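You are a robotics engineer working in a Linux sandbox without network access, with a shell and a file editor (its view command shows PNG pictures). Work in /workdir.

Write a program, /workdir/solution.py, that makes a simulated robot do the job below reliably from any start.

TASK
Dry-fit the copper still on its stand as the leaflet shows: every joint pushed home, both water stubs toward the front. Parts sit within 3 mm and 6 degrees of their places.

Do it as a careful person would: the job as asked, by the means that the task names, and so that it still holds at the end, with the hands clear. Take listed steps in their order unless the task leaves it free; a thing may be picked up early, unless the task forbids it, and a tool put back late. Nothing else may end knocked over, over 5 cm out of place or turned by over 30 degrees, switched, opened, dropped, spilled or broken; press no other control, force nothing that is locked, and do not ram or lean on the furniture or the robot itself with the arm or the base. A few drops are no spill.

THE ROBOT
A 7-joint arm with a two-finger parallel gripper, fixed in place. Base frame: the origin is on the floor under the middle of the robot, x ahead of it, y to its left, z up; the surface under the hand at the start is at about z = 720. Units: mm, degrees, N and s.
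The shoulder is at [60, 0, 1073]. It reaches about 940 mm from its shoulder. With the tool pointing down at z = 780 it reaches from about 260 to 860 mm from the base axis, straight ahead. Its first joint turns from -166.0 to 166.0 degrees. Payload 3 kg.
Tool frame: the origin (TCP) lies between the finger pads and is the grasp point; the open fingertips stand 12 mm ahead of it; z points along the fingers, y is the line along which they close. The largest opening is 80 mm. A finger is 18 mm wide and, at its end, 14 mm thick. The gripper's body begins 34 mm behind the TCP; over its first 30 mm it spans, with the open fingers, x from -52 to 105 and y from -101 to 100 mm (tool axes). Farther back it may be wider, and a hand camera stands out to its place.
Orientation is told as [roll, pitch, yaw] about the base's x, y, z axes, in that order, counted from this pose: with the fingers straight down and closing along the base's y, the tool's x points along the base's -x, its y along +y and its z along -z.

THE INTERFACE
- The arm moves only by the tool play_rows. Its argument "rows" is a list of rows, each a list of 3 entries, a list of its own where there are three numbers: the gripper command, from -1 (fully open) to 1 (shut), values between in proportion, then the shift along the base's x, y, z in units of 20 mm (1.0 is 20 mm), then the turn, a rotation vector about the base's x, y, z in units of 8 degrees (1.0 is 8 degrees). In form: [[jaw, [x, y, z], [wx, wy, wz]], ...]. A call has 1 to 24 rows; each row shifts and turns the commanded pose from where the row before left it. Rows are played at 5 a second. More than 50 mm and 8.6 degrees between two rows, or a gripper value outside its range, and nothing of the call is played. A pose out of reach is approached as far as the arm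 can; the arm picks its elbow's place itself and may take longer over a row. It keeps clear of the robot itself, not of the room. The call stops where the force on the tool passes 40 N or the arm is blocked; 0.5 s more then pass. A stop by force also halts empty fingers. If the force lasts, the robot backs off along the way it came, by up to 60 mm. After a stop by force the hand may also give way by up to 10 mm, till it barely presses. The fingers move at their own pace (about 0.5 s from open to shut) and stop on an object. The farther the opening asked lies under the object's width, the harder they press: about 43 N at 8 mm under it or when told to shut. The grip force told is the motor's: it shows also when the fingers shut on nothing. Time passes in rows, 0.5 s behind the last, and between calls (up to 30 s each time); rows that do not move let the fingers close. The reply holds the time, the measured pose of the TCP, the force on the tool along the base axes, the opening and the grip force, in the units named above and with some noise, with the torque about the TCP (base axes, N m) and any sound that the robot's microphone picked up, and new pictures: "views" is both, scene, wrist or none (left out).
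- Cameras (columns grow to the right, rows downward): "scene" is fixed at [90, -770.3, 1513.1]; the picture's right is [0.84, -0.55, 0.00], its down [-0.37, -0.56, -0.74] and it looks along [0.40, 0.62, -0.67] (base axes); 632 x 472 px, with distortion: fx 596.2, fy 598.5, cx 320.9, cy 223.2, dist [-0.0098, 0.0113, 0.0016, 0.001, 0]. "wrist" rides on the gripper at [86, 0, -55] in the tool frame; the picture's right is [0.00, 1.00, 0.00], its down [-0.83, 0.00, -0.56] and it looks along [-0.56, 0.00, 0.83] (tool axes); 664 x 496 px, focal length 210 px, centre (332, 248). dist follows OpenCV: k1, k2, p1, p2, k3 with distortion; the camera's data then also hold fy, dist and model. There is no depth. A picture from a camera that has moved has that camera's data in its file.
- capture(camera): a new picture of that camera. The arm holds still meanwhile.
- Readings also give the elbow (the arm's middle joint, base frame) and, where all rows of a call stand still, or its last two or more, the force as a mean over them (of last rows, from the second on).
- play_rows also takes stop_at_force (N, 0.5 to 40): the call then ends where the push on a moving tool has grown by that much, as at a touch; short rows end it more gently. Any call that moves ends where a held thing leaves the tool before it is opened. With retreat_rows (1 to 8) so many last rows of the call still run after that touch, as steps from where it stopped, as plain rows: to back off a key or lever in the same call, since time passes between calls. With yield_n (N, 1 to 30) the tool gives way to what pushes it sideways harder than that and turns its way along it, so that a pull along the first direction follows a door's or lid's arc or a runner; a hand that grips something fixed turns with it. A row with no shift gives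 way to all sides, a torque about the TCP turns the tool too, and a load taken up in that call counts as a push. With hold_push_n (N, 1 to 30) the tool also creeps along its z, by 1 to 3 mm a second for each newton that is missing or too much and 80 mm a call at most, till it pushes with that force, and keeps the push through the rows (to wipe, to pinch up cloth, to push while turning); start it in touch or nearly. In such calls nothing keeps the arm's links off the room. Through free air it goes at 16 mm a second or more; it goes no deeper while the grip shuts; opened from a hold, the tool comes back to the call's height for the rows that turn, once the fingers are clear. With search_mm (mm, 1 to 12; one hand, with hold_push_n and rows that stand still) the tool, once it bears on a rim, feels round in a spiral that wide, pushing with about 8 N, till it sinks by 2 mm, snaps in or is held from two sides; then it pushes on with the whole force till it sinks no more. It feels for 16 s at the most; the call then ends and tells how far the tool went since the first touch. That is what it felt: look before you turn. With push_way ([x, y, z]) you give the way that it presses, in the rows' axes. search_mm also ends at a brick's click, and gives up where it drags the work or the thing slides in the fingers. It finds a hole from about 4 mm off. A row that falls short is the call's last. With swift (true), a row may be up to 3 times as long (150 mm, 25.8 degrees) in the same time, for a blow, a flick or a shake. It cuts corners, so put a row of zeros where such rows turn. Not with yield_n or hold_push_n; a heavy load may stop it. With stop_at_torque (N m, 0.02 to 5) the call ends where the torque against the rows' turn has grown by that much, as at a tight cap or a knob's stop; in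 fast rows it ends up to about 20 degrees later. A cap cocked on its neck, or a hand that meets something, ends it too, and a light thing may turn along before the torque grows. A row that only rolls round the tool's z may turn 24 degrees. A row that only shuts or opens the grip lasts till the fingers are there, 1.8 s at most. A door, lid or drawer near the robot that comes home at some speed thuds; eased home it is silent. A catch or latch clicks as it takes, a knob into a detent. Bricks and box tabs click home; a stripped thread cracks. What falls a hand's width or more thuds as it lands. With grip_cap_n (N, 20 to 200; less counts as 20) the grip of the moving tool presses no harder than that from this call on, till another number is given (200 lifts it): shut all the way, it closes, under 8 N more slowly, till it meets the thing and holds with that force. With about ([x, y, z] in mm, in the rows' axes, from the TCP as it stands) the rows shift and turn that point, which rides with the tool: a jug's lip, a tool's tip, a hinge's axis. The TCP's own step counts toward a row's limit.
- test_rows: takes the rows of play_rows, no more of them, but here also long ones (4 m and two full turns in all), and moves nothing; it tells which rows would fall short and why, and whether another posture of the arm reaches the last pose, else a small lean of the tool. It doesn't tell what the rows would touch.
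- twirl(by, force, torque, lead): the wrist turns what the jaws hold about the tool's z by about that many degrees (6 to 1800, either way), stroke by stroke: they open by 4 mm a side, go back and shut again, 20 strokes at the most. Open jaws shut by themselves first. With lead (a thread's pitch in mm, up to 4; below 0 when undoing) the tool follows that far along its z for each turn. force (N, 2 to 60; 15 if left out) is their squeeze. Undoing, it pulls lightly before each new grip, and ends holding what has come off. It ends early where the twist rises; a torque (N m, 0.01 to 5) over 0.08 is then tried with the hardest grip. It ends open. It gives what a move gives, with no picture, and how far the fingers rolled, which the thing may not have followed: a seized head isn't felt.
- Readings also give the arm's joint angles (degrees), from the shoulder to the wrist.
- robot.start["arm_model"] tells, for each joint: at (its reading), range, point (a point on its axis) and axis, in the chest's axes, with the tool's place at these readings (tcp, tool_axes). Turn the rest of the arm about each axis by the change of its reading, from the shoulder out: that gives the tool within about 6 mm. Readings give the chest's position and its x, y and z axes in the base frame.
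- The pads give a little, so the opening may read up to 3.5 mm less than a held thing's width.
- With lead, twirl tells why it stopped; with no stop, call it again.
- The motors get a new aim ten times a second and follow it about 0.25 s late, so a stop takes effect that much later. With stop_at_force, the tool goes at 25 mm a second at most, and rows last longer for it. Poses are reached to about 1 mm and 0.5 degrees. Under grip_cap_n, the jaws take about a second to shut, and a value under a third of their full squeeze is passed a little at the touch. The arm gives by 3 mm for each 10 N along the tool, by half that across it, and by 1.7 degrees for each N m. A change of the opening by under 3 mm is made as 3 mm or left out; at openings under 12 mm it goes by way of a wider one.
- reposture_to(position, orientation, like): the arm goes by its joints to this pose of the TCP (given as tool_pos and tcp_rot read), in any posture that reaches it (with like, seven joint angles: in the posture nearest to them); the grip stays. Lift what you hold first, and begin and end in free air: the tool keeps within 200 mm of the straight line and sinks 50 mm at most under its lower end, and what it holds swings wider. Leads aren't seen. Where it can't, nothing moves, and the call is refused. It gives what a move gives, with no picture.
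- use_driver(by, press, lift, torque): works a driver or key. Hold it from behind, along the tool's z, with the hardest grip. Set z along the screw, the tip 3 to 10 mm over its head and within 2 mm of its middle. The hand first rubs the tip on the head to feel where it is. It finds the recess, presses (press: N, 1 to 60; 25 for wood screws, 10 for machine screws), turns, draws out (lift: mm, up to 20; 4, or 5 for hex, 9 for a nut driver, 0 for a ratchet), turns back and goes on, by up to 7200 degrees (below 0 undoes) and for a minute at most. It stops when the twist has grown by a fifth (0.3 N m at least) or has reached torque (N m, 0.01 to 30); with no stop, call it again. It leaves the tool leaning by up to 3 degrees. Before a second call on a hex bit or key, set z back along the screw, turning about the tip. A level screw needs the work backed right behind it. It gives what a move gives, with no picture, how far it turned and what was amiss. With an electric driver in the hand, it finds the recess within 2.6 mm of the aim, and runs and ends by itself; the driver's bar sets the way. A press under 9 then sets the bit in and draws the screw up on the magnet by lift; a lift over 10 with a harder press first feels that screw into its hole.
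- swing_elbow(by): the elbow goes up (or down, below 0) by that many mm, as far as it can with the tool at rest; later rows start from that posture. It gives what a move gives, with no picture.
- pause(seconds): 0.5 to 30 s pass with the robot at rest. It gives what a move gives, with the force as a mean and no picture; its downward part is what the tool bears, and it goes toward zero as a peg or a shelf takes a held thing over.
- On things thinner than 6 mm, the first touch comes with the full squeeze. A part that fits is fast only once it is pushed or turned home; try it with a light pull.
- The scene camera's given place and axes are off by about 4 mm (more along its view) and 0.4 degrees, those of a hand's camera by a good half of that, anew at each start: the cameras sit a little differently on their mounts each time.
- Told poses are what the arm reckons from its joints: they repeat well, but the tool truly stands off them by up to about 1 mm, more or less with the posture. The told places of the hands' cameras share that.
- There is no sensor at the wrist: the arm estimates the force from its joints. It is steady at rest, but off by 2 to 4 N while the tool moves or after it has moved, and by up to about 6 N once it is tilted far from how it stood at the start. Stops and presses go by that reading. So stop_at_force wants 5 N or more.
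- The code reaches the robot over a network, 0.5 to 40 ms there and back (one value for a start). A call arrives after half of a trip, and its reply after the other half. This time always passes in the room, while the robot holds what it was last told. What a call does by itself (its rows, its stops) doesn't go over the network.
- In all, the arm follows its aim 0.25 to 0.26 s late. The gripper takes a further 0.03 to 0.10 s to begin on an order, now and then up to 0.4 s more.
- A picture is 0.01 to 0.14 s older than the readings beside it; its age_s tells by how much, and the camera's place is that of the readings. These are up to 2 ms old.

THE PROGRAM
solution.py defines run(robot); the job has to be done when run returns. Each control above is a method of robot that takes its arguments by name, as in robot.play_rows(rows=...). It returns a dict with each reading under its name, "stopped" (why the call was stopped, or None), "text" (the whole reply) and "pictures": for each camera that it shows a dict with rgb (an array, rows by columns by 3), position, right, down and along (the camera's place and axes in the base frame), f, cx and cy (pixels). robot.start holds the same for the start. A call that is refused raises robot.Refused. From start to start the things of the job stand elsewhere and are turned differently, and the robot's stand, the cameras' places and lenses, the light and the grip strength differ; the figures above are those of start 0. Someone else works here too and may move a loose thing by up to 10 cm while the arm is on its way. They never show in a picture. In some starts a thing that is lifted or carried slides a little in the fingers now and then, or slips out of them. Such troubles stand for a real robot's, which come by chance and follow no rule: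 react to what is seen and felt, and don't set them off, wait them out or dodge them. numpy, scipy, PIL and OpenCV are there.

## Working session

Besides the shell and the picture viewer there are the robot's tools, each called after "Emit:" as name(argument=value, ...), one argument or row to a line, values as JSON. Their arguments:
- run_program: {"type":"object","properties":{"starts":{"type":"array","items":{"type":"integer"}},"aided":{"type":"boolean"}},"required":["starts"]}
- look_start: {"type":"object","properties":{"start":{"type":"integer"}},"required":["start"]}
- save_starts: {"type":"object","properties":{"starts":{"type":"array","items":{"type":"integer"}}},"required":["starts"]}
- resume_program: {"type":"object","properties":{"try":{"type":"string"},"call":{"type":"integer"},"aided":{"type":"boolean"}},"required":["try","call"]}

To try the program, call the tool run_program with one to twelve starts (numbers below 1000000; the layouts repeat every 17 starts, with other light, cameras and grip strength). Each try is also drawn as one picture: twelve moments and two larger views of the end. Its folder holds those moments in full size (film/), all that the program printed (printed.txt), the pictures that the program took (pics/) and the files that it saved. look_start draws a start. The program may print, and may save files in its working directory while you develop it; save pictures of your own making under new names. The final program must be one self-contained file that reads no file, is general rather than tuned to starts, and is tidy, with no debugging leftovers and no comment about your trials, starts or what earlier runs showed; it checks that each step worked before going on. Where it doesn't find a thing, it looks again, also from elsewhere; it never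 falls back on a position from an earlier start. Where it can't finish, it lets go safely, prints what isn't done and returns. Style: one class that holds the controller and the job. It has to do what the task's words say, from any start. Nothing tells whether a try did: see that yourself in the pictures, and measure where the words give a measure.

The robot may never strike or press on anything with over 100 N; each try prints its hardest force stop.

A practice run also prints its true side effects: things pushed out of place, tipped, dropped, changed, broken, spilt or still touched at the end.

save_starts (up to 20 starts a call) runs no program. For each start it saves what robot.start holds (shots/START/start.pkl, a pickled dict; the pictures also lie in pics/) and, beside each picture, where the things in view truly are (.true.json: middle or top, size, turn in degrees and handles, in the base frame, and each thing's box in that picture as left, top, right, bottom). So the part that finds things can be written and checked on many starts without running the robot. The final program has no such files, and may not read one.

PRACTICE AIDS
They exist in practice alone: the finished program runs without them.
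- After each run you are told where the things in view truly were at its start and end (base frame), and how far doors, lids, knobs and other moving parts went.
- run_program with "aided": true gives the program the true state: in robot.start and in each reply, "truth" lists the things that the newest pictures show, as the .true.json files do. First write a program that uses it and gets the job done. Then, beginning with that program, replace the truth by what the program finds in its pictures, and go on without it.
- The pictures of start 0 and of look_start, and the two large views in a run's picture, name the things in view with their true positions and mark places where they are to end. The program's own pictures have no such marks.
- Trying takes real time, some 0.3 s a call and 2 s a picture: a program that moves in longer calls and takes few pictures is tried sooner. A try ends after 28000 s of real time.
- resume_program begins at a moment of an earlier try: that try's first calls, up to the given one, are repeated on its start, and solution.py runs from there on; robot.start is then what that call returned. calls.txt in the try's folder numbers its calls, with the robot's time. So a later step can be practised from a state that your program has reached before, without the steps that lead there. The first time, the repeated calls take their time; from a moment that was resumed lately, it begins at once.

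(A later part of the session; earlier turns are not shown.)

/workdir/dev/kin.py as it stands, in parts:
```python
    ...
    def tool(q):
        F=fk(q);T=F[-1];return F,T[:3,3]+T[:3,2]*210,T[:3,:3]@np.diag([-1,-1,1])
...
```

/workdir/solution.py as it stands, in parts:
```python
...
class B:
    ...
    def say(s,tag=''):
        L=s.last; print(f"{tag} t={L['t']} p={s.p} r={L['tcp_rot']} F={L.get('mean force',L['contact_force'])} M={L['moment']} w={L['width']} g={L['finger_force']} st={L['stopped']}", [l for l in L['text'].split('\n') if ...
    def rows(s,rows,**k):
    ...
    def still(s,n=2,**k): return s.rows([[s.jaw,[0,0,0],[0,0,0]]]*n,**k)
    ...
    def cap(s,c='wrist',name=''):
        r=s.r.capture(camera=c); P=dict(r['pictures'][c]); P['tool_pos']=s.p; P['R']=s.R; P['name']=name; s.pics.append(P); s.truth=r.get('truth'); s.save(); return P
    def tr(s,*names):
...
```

```bash
cd /workdir
cat > dev/fit0.py <<'E'
import numpy as np, cv2, pickle
from types import SimpleNamespace as NS
from scipy.spatial.transform import Rotation as Rot
np.set_printoptions(precision=2,suppress=True,linewidth=200)
def pose(p=(0,0,0),R=np.eye(3)):
    T=np.eye(4);T[:3,:3]=R;T[:3,3]=p;return T
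def rot(ax,deg): return Rot.from_rotvec(np.array(ax,float)*np.radians(deg)).as_matrix()
def app(T,P): return P@T[:3,:3].T+T[:3,3]
inv=np.linalg.inv
a_=np.arcsin(0.5625)
MOUNT=pose((85.5,0,-55),np.array([[0,1,0],[-np.cos(a_),0,-np.sin(a_)],[-np.sin(a_),0,np.cos(a_)]]).T)
def mkview(p,width=80,usecam=False):
    Rc=np.c_[p['right'],p['down'],p['along']];U,_,V=np.linalg.svd(Rc);Rc=U@V
    T=pose(p['tool_pos'],Rc@MOUNT[:3,:3].T)
    if usecam: T[:3,3]=p['position']-T[:3,:3]@MOUNT[:3,3]
    f=p['rgb'].astype(np.float32)
    M=np.array([[.33,.45,.22],[1.1,-1.1,0],[.3,.3,-.6]],np.float32)
    return NS(tool=T,f=p['f'],c=np.array([p['cx'],p['cy']])-.5,img=cv2.GaussianBlur(f@M.T,(0,0),.5),rgb=p['rgb'],width=width)
def handboxes(w):
    B=[((-22,-102,-104),(22,102,-35))]
    for s in (1,-1):
        for y0,y1,z0,z1,x in ((0,14,-10,10,9.5),(6,22,-20,-8,10.5),(9,27,-36,-20,11)):
            ys=sorted((s*(w/2+y0),s*(w/2+y1)));B.append(((-x,ys[0],z0),(x,ys[1],z1)))
    return np.array(B,float)
def hidden_box(P,C,B,m=0):
    d=(C-P)[:,None];d=np.where(abs(d)<1e-9,1e-9,d)
    a=(B[:,0]-m-P[:,None])/d;b=(B[:,1]+m-P[:,None])/d
    lo=np.minimum(a,b).max(2);hi=np.maximum(a,b).min(2)
    return ((lo<hi)&(hi>0.003)&(lo<1)).any(1)
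def hidden_lathe(P,C,prof):
    r=prof[:,0]-.4;z=prof[:,1].copy();z[0]+=.15;z[-1]-=.15
    d=C-P;L=np.linalg.norm(d,axis=1,keepdims=True);d=d/L
    dz=np.diff(z);dz=np.where(abs(dz)<1e-3,1e-3,dz);k=np.diff(r)/dz
    e=r[:-1]+k*(P[:,2:]-z[:-1]);g=k*d[:,2:]
    a=(d[:,:2]**2).sum(1)[:,None]-g*g;b=(d[:,:2]*P[:,:2]).sum(1)[:,None]-e*g;c=(P[:,:2]**2).sum(1)[:,None]-e*e
    D=b*b-a*c;s=np.sqrt(np.maximum(D,0));out=np.zeros(len(P),bool)
    for t in ((-b+s)/a,(-b-s)/a):
        u=(P[:,2:]+t*d[:,2:]-z[:-1])/dz
        out|=((D>0)&(t>.3)&(t<L)&(u>=0)&(u<=1)).any(1)
    return out
def contour(shape,C,step):
    """returns X,tangent,inward hint(for polarity),id,radial,axial in shape frame"""
    out=[]
    for li,l in enumerate(shape.lathes):
        c=app(inv(l.T),C);rho=np.hypot(*c[:2]);ph=np.arctan2(c[1],c[0]);loc=[]
        rings=[(r,z,0,(li,i,i)) for i,(r,z) in enumerate(l.prof) if i not in l.smooth]
        for j,e in ((0,0),(1,-1)):
            if l.bore[j]: rings.append((l.bore[j],l.prof[e][1],1,(li,-1-j,e%len(l.prof))))
        for r,z,pol,id_ in rings:
            n=int(np.clip(2*np.pi*r/step,12,90));a=np.arange(n)*2*np.pi/n+ph;u=np.c_[np.cos(a),np.sin(a),0*a]
            loc.append((u*r+[0,0,z],np.c_[-u[:,1],u[:,0],0*a],u,np.full(n,pol),np.tile(np.r_[id_,id_[1],0.],(n,1))))
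        for i,((r0,z0),(r1,z1)) in enumerate(zip(l.prof,l.prof[1:])):
            if abs(z1-z0)<3: continue
            k=(r0+(r1-r0)/(z1-z0)*(c[2]-z0))/rho
            if abs(k)>=1: continue
            n=int(np.clip(abs(z1-z0)/step,2,40));t=(np.arange(n)+.5)/n
            for s in (1,-1):
                a=ph+s*np.arccos(k);u=np.array([np.cos(a),np.sin(a),0]);A=u*r0+[0,0,z0];Bv=u*r1+[0,0,z1]
                loc.append((A+t[:,None]*(Bv-A),np.tile((Bv-A)/np.linalg.norm(Bv-A),(n,1)),np.tile(u,(n,1)),np.zeros(n),np.c_[np.tile([li,i,i,i+1],(n,1)),t]))
        X,Tn,U,pol,ID=[np.concatenate(x) for x in zip(*loc)]
        out.append((app(l.T,X),Tn@l.T[:3,:3].T,U@l.T[:3,:3].T,pol,ID))
    for A,Bv in shape.lines:
        A=np.array(A,float);Bv=np.array(Bv,float);n=int(np.clip(np.linalg.norm(Bv-A)/step,2,40));t=(np.arange(n)+.5)/n
        out.append((A+t[:,None]*(Bv-A),np.tile((Bv-A)/np.linalg.norm(Bv-A),(n,1)),np.zeros((n,3)),np.zeros(n),np.full((n,5),-9.)))
    return [np.concatenate(x) for x in zip(*out)]
def hidden(shape,T,X,C):
    Ti=inv(T);X=app(Ti,X);C=app(Ti,C);h=np.zeros(len(X),bool)
    for l in shape.lathes:
        Li=inv(l.T);h|=hidden_lathe(app(Li,X),app(Li,C),l.prof)
    if len(shape.boxes): h|=hidden_box(X,C,np.array(shape.boxes,float),-.2)
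    return h
def measure(shape,T,v,mount,L=5,others=(),hand=True):
    cam=v.tool@mount;C=cam[:3,3];dist=np.linalg.norm(C-T[:3,3])
    X,Tn,U,pol,ID=contour(shape,app(inv(T),C),max(1.5,3*dist/v.f))
    X=app(T,X);Tn=Tn@T[:3,:3].T;U=U@T[:3,:3].T
    P=app(inv(cam),X);z=np.maximum(P[:,2:],1);uv=P[:,:2]/z*v.f+v.c
    ok=(P[:,2]>15)&(uv>6).all(1)&(uv<np.array(v.img.shape[1::-1])-7).all(1)
    ok&=~hidden(shape,T,X,C)
    for s,To in others: ok&=~hidden(s,To,X,C)
    if hand: Ti=inv(v.tool);ok&=~hidden_box(app(Ti,X),app(Ti,C),handboxes(v.width),1)
    if ok.sum()<3: return None
    X,Tn,U,pol,ID,P,z,uv=[a[ok] for a in (X,Tn,U,pol,ID,P,z,uv)]
    J=(cam[:3,:2].T[None]-(P[:,:2]/z)[:,:,None]*cam[:3,2])*(v.f/z)[:,:,None]
    t=np.einsum('nij,nj->ni',J,Tn);t/=np.linalg.norm(t,axis=1,keepdims=True)+1e-9;n=np.c_[t[:,1],-t[:,0]]
    g=np.einsum('ni,nij->nj',n,J);sg=np.where((g*U).sum(1)<0,-1,1)[:,None];n*=sg;g*=sg
    s=np.arange(-L-1,L+1.1,.5);prof=0
    for o in (-1,0,1):
        m=(uv[:,None]+o*t[:,None]+s[None,:,None]*n[:,None]).astype(np.float32)
        prof=prof+cv2.remap(v.img,m[...,0],m[...,1],cv2.INTER_CUBIC,borderMode=cv2.BORDER_REPLICATE)/3
    d=prof[:,2:]-prof[:,:-2];G=np.linalg.norm(d,axis=2);G[(pol[:,None]>0)&(d[...,0]<0)]*=.2
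    a,b,c=G[:,:-2],G[:,1:-1],G[:,2:];pk=(b>a)&(b>=c)
    off=s[2:-2]+.25*np.where(pk,(a-c)/np.minimum(a-2*b+c,-1e-6),0)
    w=np.where(pk,b*b/(b*b+7.**2),0)**2
    return NS(X=X,g=g,off=off,w=w,uv=uv,n=n,U=U,ID=ID,C=C,v=v,pol=pol)
def em(m,s,sig):
    k=m.w*np.exp(-.5*((m.off-s[:,None])/sig)**2);S=k.sum(1)
    return (k*m.off).sum(1)/(S+1e-9),S/(S+.15)*np.minimum(1,m.w.max(1)+.0)
def lathe(prof,bore=(0,0),smooth=(),T=np.eye(4)): return NS(prof=np.array(prof,float),bore=list(bore),smooth=smooth,T=T.copy())
def shape(*lathes,lines=(),boxes=()): return NS(lathes=list(lathes),lines=list(lines),boxes=list(boxes))
def rect(x,y0,y1,z): 
    c=[(-x,y0,z),(x,y0,z),(x,y1,z),(-x,y1,z)];return [(c[i-1],c[i]) for i in range(4)]
def draw(v,ms,K=4,pad=12,N=None):
    uv=np.concatenate([m.uv for m in ms]);lo=np.maximum(uv.min(0)-pad,0).astype(int);hi=(uv.max(0)+pad).astype(int)
    im=v.rgb[lo[1]:hi[1],lo[0]:hi[0]]
    if N: K=N/max(im.shape[:2])
    im=cv2.resize(im,None,fx=K,fy=K,interpolation=cv2.INTER_CUBIC)
    for m in ms:
        r,w=em(m,np.zeros(len(m.X)),.7)
        for p,ww in zip((m.uv-lo+.5)*K-.5,w): cv2.circle(im,(int(p[0]*16),int(p[1]*16)),14,(0,255,0) if ww>.4 else (0,120,255),-1,cv2.LINE_AA,4)
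    if N: o=np.zeros((N,N,3),np.uint8);o[:im.shape[0],:im.shape[1]]=im[:N,:N];im=o
    return im
def sheet(ims,n,path):
    ims=list(ims)
    while len(ims)%n: ims.append(ims[0]*0)
    cv2.imwrite(path,np.vstack([np.hstack(ims[i:i+n]) for i in range(0,len(ims),n)])[...,::-1])
E
cat > dev/dims.py <<'E'
import sys; sys.path.insert(0,'dev')
from fit0 import *
P=pickle.load(open('runs/005_start0/pics.pkl','rb'))
usecam=len(sys.argv)>1
V=[mkview(p,usecam=usecam) for p in P]
X90=rot((0,1,0),90)
def tube(r,h,w): return lathe([(r,0),(r,h)],(r-w,r-w))
S=dict(
 stand=shape(lathe([(13,0),(13,70)],(0,8.5),T=pose((95,0,0))),lines=rect(140,-75,75,0),boxes=[((-140,-75,-10),(140,75,0))]),
 boiler=shape(lathe([(60,0),(60,85)],(0,59))),
 cone=shape(lathe([(62,0),(62,8),(58,11),(29.5,45),(27,46),(27,58)],(0,26))),
 collar=shape(tube(28.7,26,1.3)),
 cap=shape(lathe([(26.5,0),(26.5,8),(30,9),(30,10.5),(22.5,11),(22.5,27)],(0,21.3),smooth=(1,))),
 tube=shape(tube(20.6,80,1.3)),
 reducer=shape(lathe([(22.5,0),(22.5,28),(10.5,49),(9.6,50),(9.6,68)],(0,8.3),smooth=(2,))),
 stub=shape(tube(7.95,46,.8)),pipe=shape(tube(7.95,274,.8)),jacket=shape(tube(11.1,120,.9)),
 tee=shape(lathe([(12.7,0),(12.7,40),(9.6,44),(9.6,58)],(11.5,8.3),smooth=(1,2)),lathe([(9.6,10),(9.6,26)],(0,8.3),smooth=(0,),T=pose((0,0,29),X90))),
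 swan=shape(lathe([(9.6,-65),(9.6,-51),(7.95,-50),(7.95,50),(9.6,51),(9.6,65)],smooth=(0,2,3,5),T=pose((0,0,25),X90)),*[lathe([(9.6,0),(9.6,14)],(8.3,0),smooth=(1,),T=pose((x,0,0))) for x in (-75,75)]))
Z=lambda a:rot((0,0,1),a)
O=[('stand',pose((500,-95,742),Z(-90))),('boiler',pose((579,306,732))),('cone',pose((339,268,732))),('collar',pose((565,120,732))),('cap',pose((470,120,732))),('tube',pose((344,-240,732))),('reducer',pose((380,120,732))),('stub',pose((491,-435,732))),('pipe',pose((575,-390,732))),('jacket',pose((575,-465,732))),('tee',pose((490,-312,790),Z(-90)@rot((1,0,0),180))),('swan',pose((359,-20,732),Z(75))),('stub',pose((377,-335,747.5),X90)),('stub',pose((377,-405,747.5),X90))]
mount=MOUNT.copy();dv=np.zeros((len(V),3))
idx={}
def ix(k): return idx.setdefault(k,len(idx))
for it,(sig,dims) in enumerate([(3,0),(2,0),(1.5,0),(1.2,1),(1,1),(1,1),(.8,1),(.7,1),(.6,1),(.6,1)]):
    M=[]
    for oi,(n,T) in enumerate(O):
        for vi,v in enumerate(V):
            if np.linalg.norm(v.tool[:3,3]-T[:3,3])>(330 if n in('pipe','stand') else 220): continue
            m=measure(S[n],T,v,mount,L=8 if it<2 else 4,others=[(S[a],b) for j,(a,b) in enumerate(O) if j!=oi and np.linalg.norm(b[:3,3]-T[:3,3])<200])
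            if m is None: continue
            m.oi=oi;m.vi=vi;R=v.tool[:3,:3];N=len(m.X);ar=np.arange(N);E=[]
            for k in range(3):
                E.append((ar,np.full(N,ix(('mt',k))),-(m.g@R)[:,k]));E.append((ar,np.full(N,ix(('mr',k))),-(np.cross(m.X-m.C,m.g)@R)[:,k]))
                E.append((ar,np.full(N,ix(('v',vi,k))),-m.g[:,k]));E.append((ar,np.full(N,ix(('o',oi,k))),m.g[:,k]))
            E.append((ar,np.full(N,ix(('yaw',oi))),np.cross(m.X-T[:3,3],m.g)[:,2]))
            if dims:
                for i,(li,ri,zi,r2,t) in enumerate(m.ID):
                    if li<0: continue
                    li=int(li);l=S[n].lathes[li];gr=m.g[i]@m.U[i];gz=m.g[i]@(T@l.T)[:3,2]
                    def rk(j):
                        j=int(j)
                        while j>0 and l.prof[j,0]==l.prof[j-1,0]: j-=1
                        return ix(('r',n,li,j))
                    E.append(([i]*3,[rk(ri),rk(r2),ix(('z',n,li,int(zi)))],[gr*(1-t),gr*t,gz*(ri==r2)]))
                    if li: E.append(([i],[ix(('lz',n,li))],[m.g[i]@T[:3,2]]))
                    elif n=='swan': E.append(([i],[ix(('lz',n,li))],[m.g[i]@T[:3,2]]))
            m.E=[np.concatenate(x) for x in zip(*E)];M.append(m)
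    import scipy.sparse as sp
    J=sp.vstack([sp.coo_matrix((m.E[2],(m.E[0],m.E[1])),shape=(len(m.X),len(idx))) for m in M]).tocsr()
    pr=np.zeros(len(idx));b0=np.zeros(len(idx))
    for k,i in idx.items():
        pr[i]={'mt':5,'mr':.01,'v':.05,'o':2,'yaw':.02,'r':1,'z':1,'lz':1}[k[0]]**-2
        if k[0]=='v': b0[i]=-dv[k[1],k[2]]*pr[i]
        if k[0]=='o' and k[2]==2 and k[1]<12: pr[i]=1e4
        if k[0]=='z' and k[3]==0 and k[2]==0: pr[i]=1e4
        if k[0]=='lz' and k[1]=='swan' and k[2]: pr[i]=1e4
    x=np.zeros(len(idx));cuts=np.cumsum([len(m.X) for m in M])[:-1]
    for j in range(5):
        r,w=[np.concatenate(a) for a in zip(*[em(m,s,sig) for m,s in zip(M,np.split(J@x,cuts))])]
        W=sp.diags(w*2);x=np.linalg.solve((J.T@W@J).toarray()+np.diag(pr),J.T@W@r+b0)
    print(it,len(r),'w %.3f'%w.mean(),'rms %.3f'%np.sqrt((w*(r-J@x)**2).sum()/w.sum()))
    g=lambda *k:x[idx[k]] if k in idx else 0
    mount[:3,3]+=[g('mt',k) for k in range(3)];mount[:3,:3]=Rot.from_rotvec([g('mr',k) for k in range(3)]).as_matrix()@mount[:3,:3]
    for vi,v in enumerate(V): d=[g('v',vi,k) for k in range(3)];v.tool[:3,3]+=d;dv[vi]+=d
    for oi,(n,T) in enumerate(O): T[:3,3]+=[g('o',oi,k) for k in range(3)];T[:3,:3]=Z(np.degrees(g('yaw',oi)))@T[:3,:3]
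    for n,s in S.items():
        for li,l in enumerate(s.lathes):
            old=l.prof[:,0].copy();l.T[2,3]+=g('lz',n,li)
            for j in range(len(old)):
                k=j
                while k>0 and old[k]==old[k-1]: k-=1
                l.prof[j]+=g('r',n,li,k),g('z',n,li,j)
            for j in (0,1): l.bore[j]+=g('r',n,li,-1-j)
print('mount',mount[:3,3]-MOUNT[:3,3],Rot.from_matrix(mount[:3,:3]@MOUNT[:3,:3].T).as_rotvec(degrees=True),'dv',dv.std(0))
for n,T in O: print(n,T[:3,3],end='; ')
print()
for n,s in S.items():
    for l in s.lathes: print(n,np.round(l.prof,2).tolist(),np.round(l.bore,2),l.T[:3,3])
ims=[]
for oi in range(len(O)-1):
    ms=sorted([m for m in M if m.oi==oi],key=lambda m:np.linalg.norm(m.C-m.X.mean(0))+300*(len(m.X)<60))
    ims+=[draw(m.v,[m],N=480) for m in ms[:1 if oi not in (2,10,11) else 2]]
sheet(ims,4,'/tmp/a.png')
E
python3 dev/dims.py cam | head -12 | tail -3;  python3 dev/dims.py
```

```text
9 17835 w 0.545 rms 0.359
mount [1.94 0.28 2.01] [0.21 0.08 0.11] dv [0.07 0.07 0.06]
stand [500.45 -96.13 741.79]; boiler [579.54 304.84 731.99]; cone [339.79 267.09 731.87]; collar [565.51 118.99 731.97]; cap [470.69 119.03 732.2 ]; tube [ 344.65 -241.05  732.02]; reducer [380.74 119.1  732.08]; stub [ 491.56 -436.28  732.04]; pipe [ 575.61 -391.13  732.02]; jacket [ 575.7  -466.47  732.01]; tee [ 490.54 -306.03  789.98]; swan [359.66 -21.09 732.01]; stub [ 377.48 -336.12  747.73]; stub [ 377.41 -406.19  747.8 ]; 
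0 17164 w 0.530 rms 1.318
1 17327 w 0.577 rms 1.029
2 17407 w 0.554 rms 0.882
3 17406 w 0.571 rms 0.445
4 17851 w 0.577 rms 0.409
5 17913 w 0.578 rms 0.404
6 17872 w 0.566 rms 0.382
7 17832 w 0.558 rms 0.369
8 17828 w 0.545 rms 0.353
9 17848 w 0.545 rms 0.353
mount [2.15 0.21 1.97] [0.2  0.06 0.11] dv [0.06 0.07 0.06]
stand [499.8  -95.27 741.8 ]; boiler [578.87 305.6  731.99]; cone [339.14 267.8  731.86]; collar [564.83 119.79 731.98]; cap [470.   119.82 732.2 ]; tube [ 343.82 -240.19  732.02]; reducer [380.01 119.89 732.1 ]; stub [ 490.84 -435.45  732.03]; pipe [ 574.91 -390.29  732.02]; jacket [ 574.94 -465.62  732.01]; tee [ 489.87 -305.2   789.95]; swan [358.95 -20.22 732.03]; stub [ 376.74 -335.27  747.64]; stub [ 376.69 -405.42  747.68]; 
stand [[13.96, 0.06], [13.96, 70.63]] [0.   9.06] [95.  0.  0.]
boiler [[58.81, -0.01], [58.81, 85.53]] [ 0.   58.62] [0. 0. 0.]
cone [[61.22, -0.02], [61.22, 9.26], [56.93, 9.32], [30.23, 45.86], [24.72, 43.49], [24.72, 58.49]] [ 0.   24.73] [0. 0. 0.]
collar [[27.38, 0.01], [27.38, 26.64]] [27.7  27.33] [0. 0. 0.]
cap [[25.17, -0.01], [25.17, 8.0], [30.06, 12.31], [30.06, 12.31], [21.4, 11.81], [21.4, 27.33]] [ 0.   21.35] [0. 0. 0.]
tube [[20.37, 0.01], [20.37, 80.34]] [19.28 19.19] [0. 0. 0.]
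reducer [[22.15, 0.02], [22.15, 31.38], [10.7, 49.0], [9.01, 50.7], [9.01, 68.05]] [0.   7.74] [0. 0. 0.]
stub [[7.9, 0.02], [7.9, 46.0]] [6.79 6.9 ] [0. 0. 0.]
pipe [[7.75, 0.02], [7.75, 273.8]] [6.92 6.87] [0. 0. 0.]
jacket [[10.91, 0.01], [10.91, 120.0]] [10.17 10.2 ] [0. 0. 0.]
tee [[12.3, -0.05], [12.3, 40.0], [8.91, 44.0], [8.91, 57.71]] [10.95  8.88] [0. 0. 0.]
tee [[8.92, 10.0], [8.92, 26.74]] [0.  7.9] [ 0.    0.   29.08]
swan [[9.08, -65.0], [9.08, -49.52], [7.68, -50.0], [7.68, 50.0], [8.77, 50.0], [8.77, 65.0]] [0 0] [ 0.    0.   27.09]
swan [[9.19, -0.01], [9.19, 14.0]] [9.33 0.  ] [-75.   0.  -0.]
swan [[9.01, -0.23], [9.01, 14.0]] [9.12 0.  ] [75.  0. -0.]
```

View /tmp/a.png

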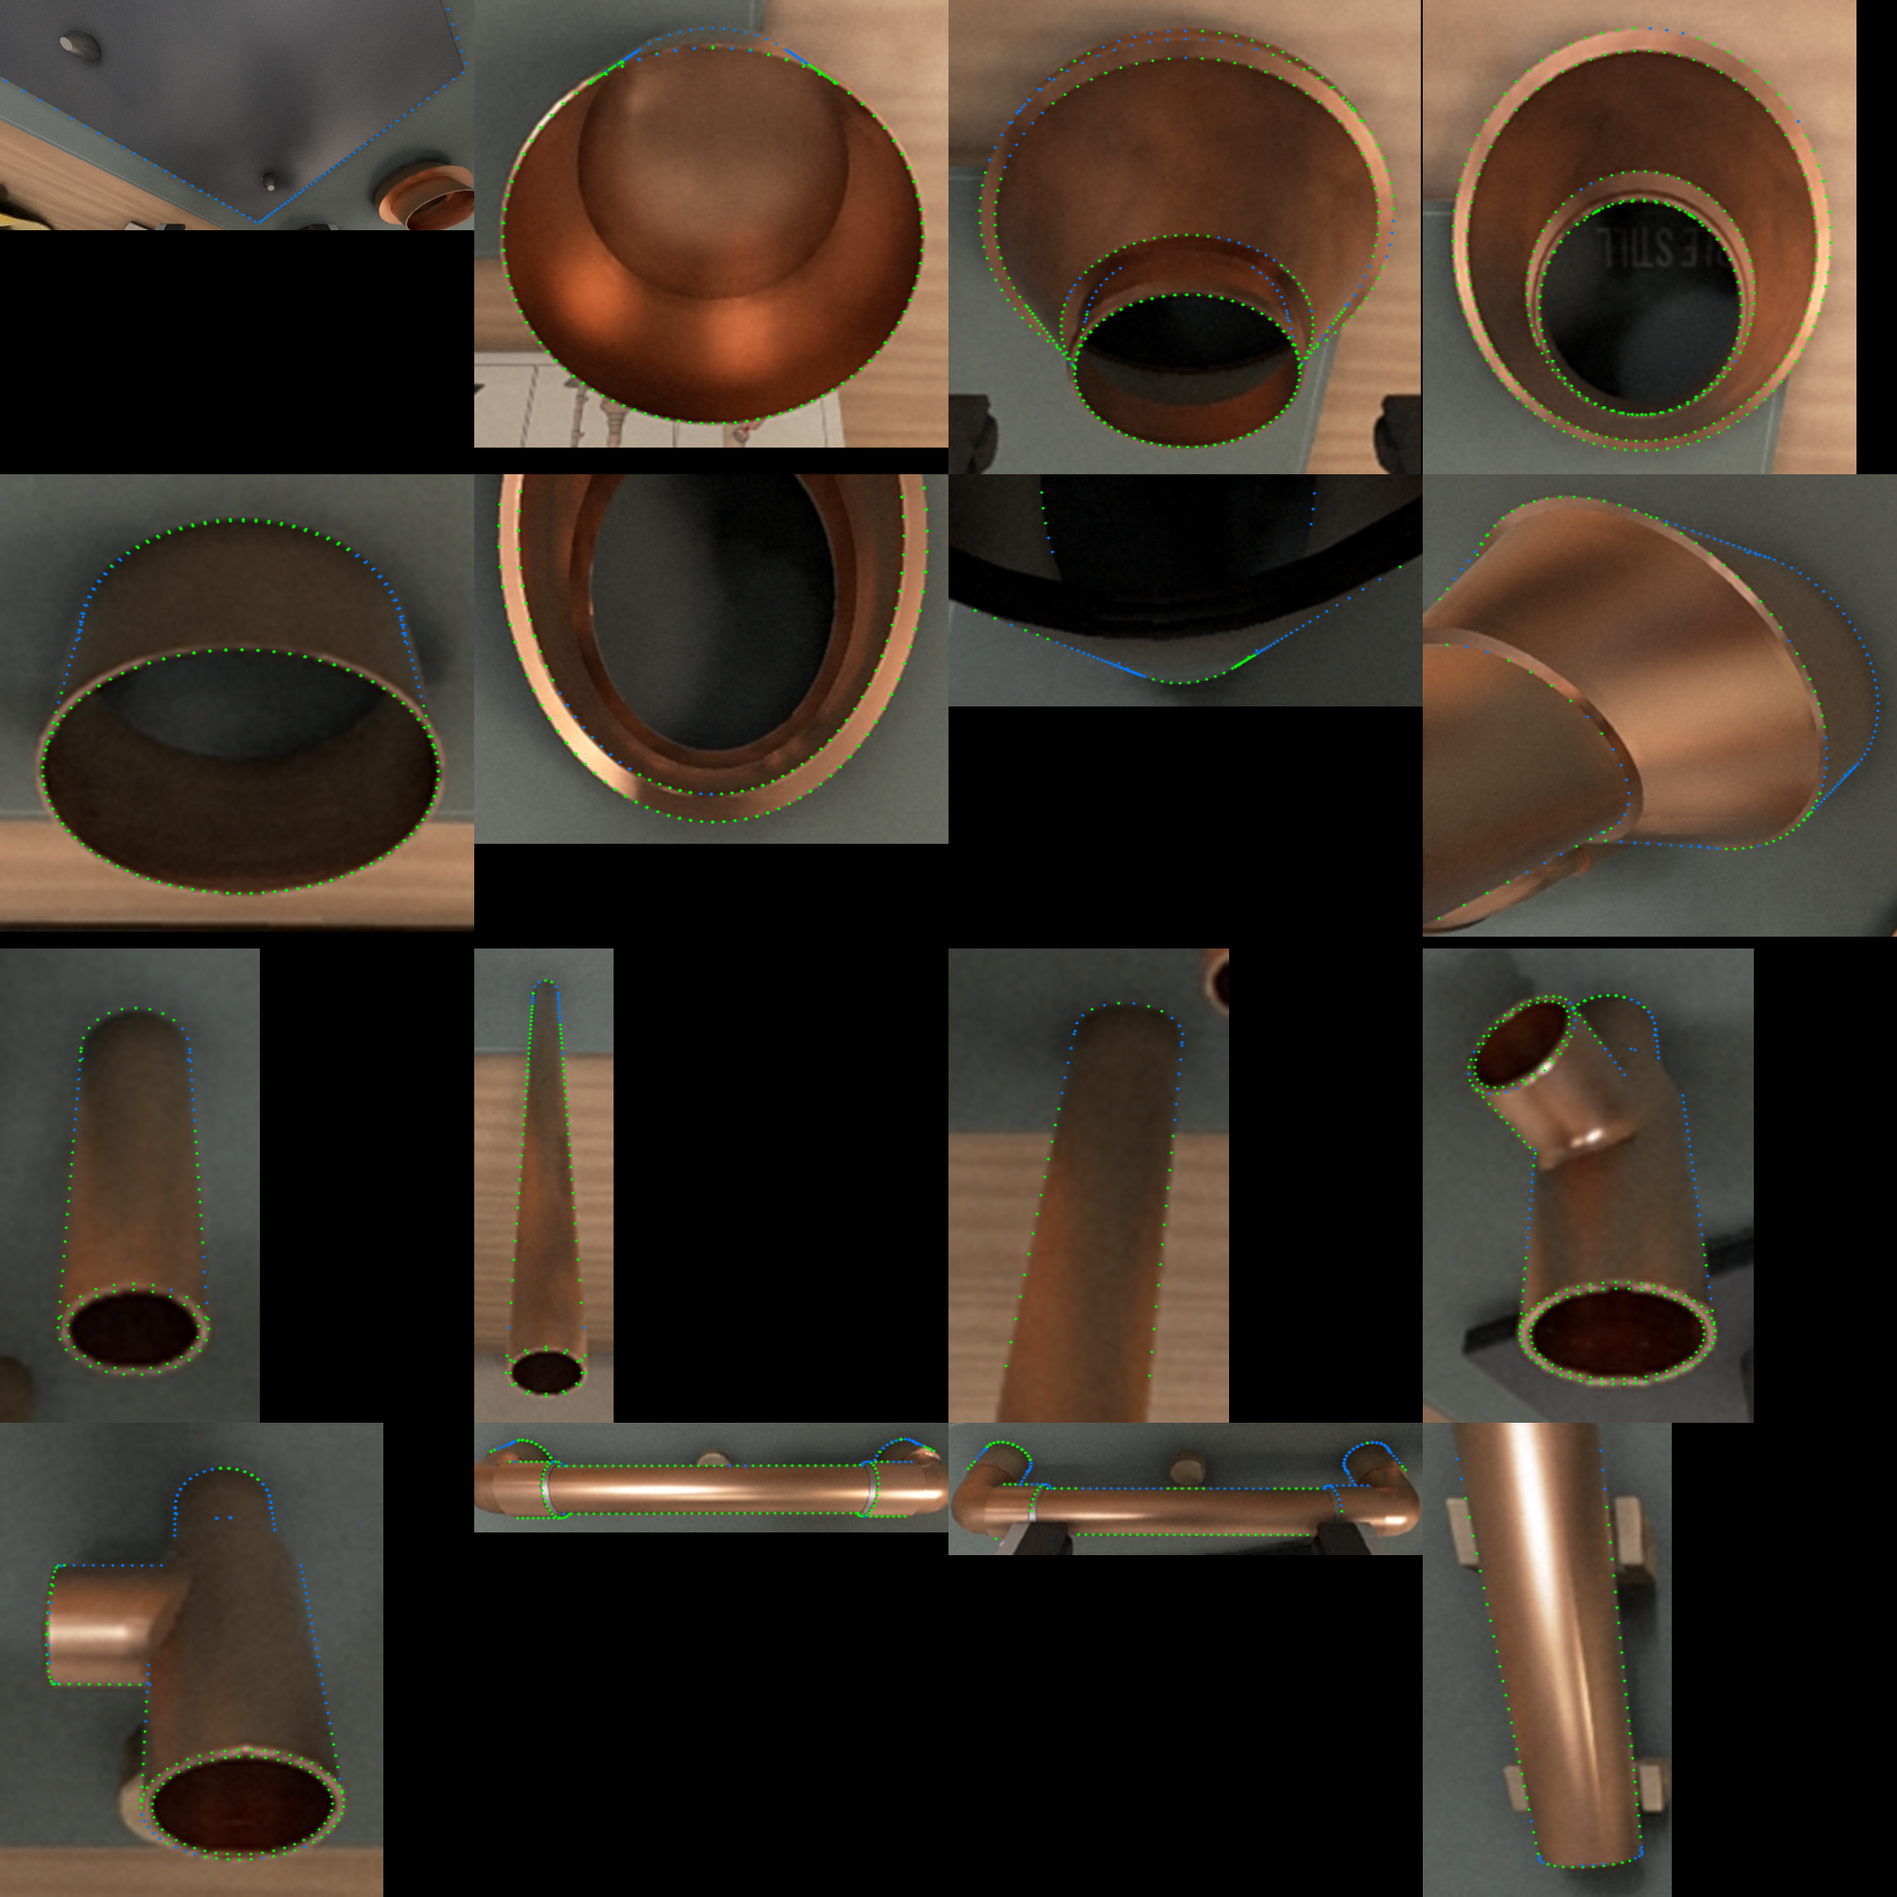

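```bash
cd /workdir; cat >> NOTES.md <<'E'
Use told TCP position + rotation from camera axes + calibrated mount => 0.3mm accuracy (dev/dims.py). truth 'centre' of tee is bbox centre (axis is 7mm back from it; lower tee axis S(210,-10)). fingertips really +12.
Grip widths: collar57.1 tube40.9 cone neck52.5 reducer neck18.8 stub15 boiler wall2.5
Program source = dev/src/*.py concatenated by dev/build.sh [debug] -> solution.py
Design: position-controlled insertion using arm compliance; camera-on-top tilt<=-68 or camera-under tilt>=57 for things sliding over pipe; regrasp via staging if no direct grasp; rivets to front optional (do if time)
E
mkdir -p dev/src; cat > dev/src/00_head.py <<'E'
"""Dry-fits the copper table still on its stand, in the order of the leaflet.

The wrist camera is calibrated on the stand, and every part is found and measured by fitting its
outline to the pictures. Grasps and paths are planned against a model of the arm and the table.
Lengths are in mm, angles in degrees; a pose is a 4 x 4 matrix in the robot's base frame.
"""
from itertools import product
from types import SimpleNamespace as Record

import cv2
import numpy as np
from numpy.linalg import inv, norm
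from scipy.spatial import cKDTree
from scipy.spatial.transform import Rotation

X, Y, Z = np.eye(3)


def shift(vector):
    """The pose that only shifts."""
    pose = np.eye(4)
    pose[:3, 3] = vector
    return pose


def turn(axis, degrees=1.0, about=(0, 0, 0)):
    """The pose that turns by axis * degrees about a point."""
    pose = np.eye(4)
    pose[:3, :3] = Rotation.from_rotvec(np.asarray(axis, float) * degrees, degrees=True).as_matrix()
    pose[:3, 3] = about - pose[:3, :3] @ about
    return pose


def apply(pose, points):
    return np.asarray(points, float) @ pose[:3, :3].T + pose[:3, 3]


def difference(a, b):
    """The shift and the rotation vector that lead from pose a to pose b."""
    return b[:3, 3] - a[:3, 3], Rotation.from_matrix(b[:3, :3] @ a[:3, :3].T).as_rotvec(degrees=True)


def moved(pose, step, spin):
    """The pose shifted by step and turned about its own origin by the rotation vector spin."""
    return shift(step) @ turn(spin, about=pose[:3, 3]) @ pose


def between(a, b, share):
    step, spin = difference(a, b)
    return moved(a, step * share, spin * share)


def angle(a, b):
    return np.degrees(np.arctan2(norm(np.cross(a, b)), np.dot(a, b)))


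def bearing(vector):
    return np.degrees(np.arctan2(vector[1], vector[0]))


def wrap(degrees):
    return (degrees + 180) % 360 - 180


def lathe(profile, bores=(0, 0), smooth=(), frame=np.eye(4)):
    """A turned shell: its (radius, height) corners, its end bores and the corners that show no edge."""
    return Record(profile=np.array(profile, float), bores=bores, smooth=smooth, frame=frame)


def tube(radius, length, bore):
    return lathe([(radius, 0), (radius, length)], (bore, bore))


def shape(*lathes, boxes=()):
    """A body made of turned shells and boxes, with points spread over its surface."""
    points = [np.zeros((0, 3))]
    for shell in lathes:
        for a, b in zip(shell.profile, shell.profile[1:]):
            for radius, height in np.linspace(a, b, int(norm(b - a) / 5) + 2):
                around = np.linspace(0, 2 * np.pi, 4 * int(radius / 3 + 2), endpoint=False)
                ring = np.c_[radius * np.cos(around), radius * np.sin(around), 0 * around + height]
                points.append(apply(shell.frame, ring))
    return Record(lathes=lathes, boxes=np.array(boxes, float).reshape(-1, 2, 3), points=np.vstack(points))


# The parts, each with its origin in the middle of its foot.
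ALONG_X = turn(Y, 90)
BRANCH = shift((0, 0, 29)) @ ALONG_X
SHAPES = {
    "boiler": shape(lathe([(59.8, 0), (59.8, 85.4)], (0, 58.65))),
    "cone": shape(lathe([(61.2, 0), (61.2, 9.3), (57, 9.3), (30.2, 45.9), (26.2, 46), (26.2, 58.5)],
                        (60, 24.75), smooth=(4,))),
    "collar": shape(tube(28.6, 26.6, 27.35)),
    "cap": shape(lathe([(26, 0), (26, 11), (30, 11.1), (30, 12.3), (22.5, 12.3), (22.5, 27.3)],
                       (24.8, 21.3), smooth=(1, 2, 4))),
    "column": shape(tube(20.5, 80.3, 19.2)),
    "reducer": shape(lathe([(22.15, 0), (22.15, 31.4), (10.7, 49), (9.05, 50.7), (9.05, 68)],
                           (20.8, 7.75), smooth=(2,))),
    "stub": shape(tube(7.9, 46, 6.9)),
    "pipe": shape(tube(7.85, 273.9, 6.9)),
    "jacket": shape(tube(11, 120, 10.15)),
    "tee": shape(lathe([(12.3, 0), (12.3, 40), (8.95, 44), (8.95, 57.7)], (10.95, 7.9), smooth=(1, 2)),
                 lathe([(8.95, 11), (8.95, 26.7)], (0, 7.9), smooth=(0,), frame=BRANCH)),
    "swan neck": shape(
        lathe([(9, -66), (9, -50), (7.8, -49.9), (7.8, 49.9), (9, 50), (9, 66)], smooth=(0, 2, 3, 5),
              frame=shift((0, 0, 27.1)) @ ALONG_X),
        *[lathe([(9.1, 0), (9.1, 16)], (7.9, 0), smooth=(1,), frame=shift((x, 0, 0))) for x in (-75, 75)],
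        *[lathe([(8, -8), (8, 8)], smooth=(0, 1), frame=shift((73 * side, 0, 24.5)) @ turn(Y, -45 * side))
          for side in (-1, 1)]),
}

# The kit's frame lies on the board under the middle of the stand; x runs from the boiler to the
# condenser and y to the back.
BOILER_AT, SOCKET_AT = np.array([-55.0, 0, 0]), np.array([95.0, 0, 0])
BOARD, PLATE = ((-420, -185, -12), (420, 115, 0)), ((-140, -75, 0), (140, 75, 10))
TABLE_LEVEL = -12
STAND = shape(lathe([(14, 10), (14, 80.4)], (0, 9.05), frame=shift(SOCKET_AT)), boxes=[PLATE, BOARD])

# The arm: modified Denavit-Hartenberg rows (a, d, alpha, sign and offset of the reading).
LINKS = ((0, 0, 0, 1, 0), (0, 0, -90, 1, 0), (0, 316, 90, 1, 0), (82.5, 0, 90, -1, 0),
         (-82.5, 384, -90, 1, 0), (0, 0, 90, -1, 180), (88, 0, 90, 1, 0))
FLANGE = shift((0, 0, 207)) @ turn(Z, 180)
JOINT_RANGE = np.array([(-145, 145), (-85, 85), (-145, 145), (38, 166), (-145, 145), (-20, 140), (-191, 101)], float)
EASY_POSTURE = np.array([0, 0, 0, 115, 0, 65, -45.0])
ARM_BALLS = np.array([  # link, centre and radius
    (2, 0, 0, -150, 62), (2, 0, 0, -80, 62), (2, 82, 60, 0, 60), (3, 0, 0, 0, 60), (3, 0, 0, 60, 60),
    (3, -82, 70, 0, 62), (4, 0, 0, -250, 62), (4, 0, 20, -200, 60), (4, 0, 70, -150, 42), (4, 0, 85, -100, 38),
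    (4, 0, 90, -50, 40), (4, 0, 80, 0, 54), (4, 0, 35, 0, 56), (5, 0, 0, 8, 56), (5, 45, 5, 0, 52),
    (5, 88, 38, 0, 48), (5, 88, 5, 0, 48), (5, 88, -25, 0, 48)], float)
HAND_BOXES = np.array([
    ((-21, -102, -104), (21, 102, -35)), ((-53, -19, -88), (-20, 19, -46)), ((-32, -32, -112), (32, 32, -70)),
    ((-30, -92, -150), (30, 104, -104)), ((-44, -22, -165), (44, 22, -110)), ((-36, -36, -165), (36, 36, -110)),
    ((20, -9, -104), (55, 9, -78)), ((55, -9, -92), (80, 9, -66)), ((74, -14, -87), (108, 14, -52))], float)
FINGER_BOXES = np.array([((-9, 0, -9), (9, 14, 12)), ((-10, 6, -20), (10, 22, -9)), ((-11, 9, -36), (11, 27, -20))], float)
FINGERS_DOWN = turn(Y, 180)
CAMERA_MOUNT = shift((85.5, 0, -55)) @ turn(Y, -34.23) @ turn(Z, 90)


class Setback(Exception):
    """A step did not work out."""


class StillBuilder:
    """The controller and the job."""

    def __init__(self, robot):
        self.robot = robot
        self.reading = robot.start
        self.aim = self.tool
        self.opening = 80.0
        model = robot.start["arm_model"]
        self.shoulder = np.add(robot.start["chest position"], model["point"][0])
        self.mount = CAMERA_MOUNT
        self.kit = None
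        self.parts = []
        self.held = None
        self.clutter = np.zeros((0, 3))
E
cat > dev/src/10_arm.py <<'E'

    # ---------------------------------------------------------------- the arm's model

    def link_frames(self, joints):
        """The frames of the seven links and of the tool, for an array of postures."""
        joints = np.atleast_2d(joints)
        frame, frames = shift(self.shoulder), []
        for reading, (a, d, alpha, sign, offset) in zip(joints.T, LINKS):
            theta, alpha = np.radians(sign * reading + offset), np.radians(alpha)
            c, s, ca, sa = np.cos(theta), np.sin(theta), np.cos(alpha), np.sin(alpha)
            step = np.zeros((len(joints), 4, 4))
            step[:, :3, 0] = np.stack([c, s * ca, s * sa], 1)
            step[:, :3, 1] = np.stack([-s, c * ca, c * sa], 1)
            step[:, :, 2:] = ((0, a), (-sa, -sa * d), (ca, ca * d), (0, 1))
            frame = frame @ step
            frames.append(frame)
        return np.stack(frames + [frame @ FLANGE], 1)

    def tool_at(self, joints):
        return self.link_frames(joints)[0, 7]

    def solve(self, joints, pose, rounds=6, relax=0.0):
        """Leads postures to a tool pose by least joint motion; tells which of them arrive."""
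        joints = np.array(joints, float, ndmin=2)
        signs = np.array([link[3] for link in LINKS])[:, None]
        half_range = np.ptp(JOINT_RANGE, axis=1) / 2
        for left in range(rounds, -1, -1):
            frames = self.link_frames(joints)
            tool, axes = frames[:, 7], frames[:, :7, :3, 2] * signs
            spin = Rotation.from_matrix(pose[:3, :3] @ tool[:, :3, :3].transpose(0, 2, 1)).as_rotvec()
            error = np.c_[(pose[:3, 3] - tool[:, :3, 3]) / 300, spin]
            if not left or (not relax and abs(error).max() < 3e-4):
                break
            levers = (tool[:, None, :3, 3] - frames[:, :7, :3, 3]) / 300
            jacobian = np.concatenate([np.cross(axes, levers), axes], 2)
            inverse = jacobian @ inv(jacobian.transpose(0, 2, 1) @ jacobian + 1e-3 * np.eye(6))
            step = np.degrees(inverse @ error[..., None])
            if relax and left > 3:
                off = (joints - JOINT_RANGE.mean(1)) / half_range
                wish = (relax * ((EASY_POSTURE - joints) * (0.3, 1, 1, 0, 0.3, 0.3, 0) - 150 * off ** 7))[..., None]
                step += wish - inverse @ (jacobian.transpose(0, 2, 1) @ wish)
            joints += step[..., 0] / np.maximum(1, abs(step).max(1) / 25)
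            if relax:
                joints = np.clip(joints, *JOINT_RANGE.T)
        inside = ((joints >= JOINT_RANGE[:, 0] - 3) & (joints <= JOINT_RANGE[:, 1] + 3)).all(1)
        return joints, inside & (norm(error, axis=1) < 4e-3)

    def postures(self, pose):
        """Different postures that reach a pose, the handiest first."""
        way = bearing(pose[:3, 3] - 200 * pose[:3, 2] - self.shoulder)
        seeds = [(way + swing, 10, -swing, 115, roll, 65, wrist)
                 for swing, roll, wrist in product((-45, 45), (-70, 0, 70), (-140, -45, 50))]
        eased, ok = self.solve(seeds + [self.joints], pose, 22, relax=0.2)
        found = list(eased[ok])
        found += list(np.compress(*self.solve(self.joints, pose, 12)[::-1], axis=0))
        if found:
            swung = [best + (swing, 0, -swing, 0, 0, 0, 0) for best in found[:1] for swing in (-50, 50)]
            found += list(np.compress(*self.solve(swung, pose, 10)[::-1], axis=0))
        different = []
        for joints in sorted(found, key=self.awkwardness):
            if all(abs(joints - other).max() > 15 for other in different):
                different.append(joints)
        return different[:5]

    def awkwardness(self, joints):
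        off = (joints - JOINT_RANGE.mean(1)) / np.ptp(JOINT_RANGE, axis=1) * 2
        return (off ** 6).sum() + (joints[2] / 90) ** 2 + abs(joints - self.joints).max() / 150

    def follow(self, joints, poses):
        """The postures that the arm passes along these poses, or None where it cannot."""
        passed = []
        for pose in poses:
            (joints,), (ok,) = self.solve(joints, pose)
            if not ok:
                return None
            passed.append(joints)
        return np.array(passed)

    @staticmethod
    def line(*corners, spacing=20):
        """Poses along straight lines through the corners."""
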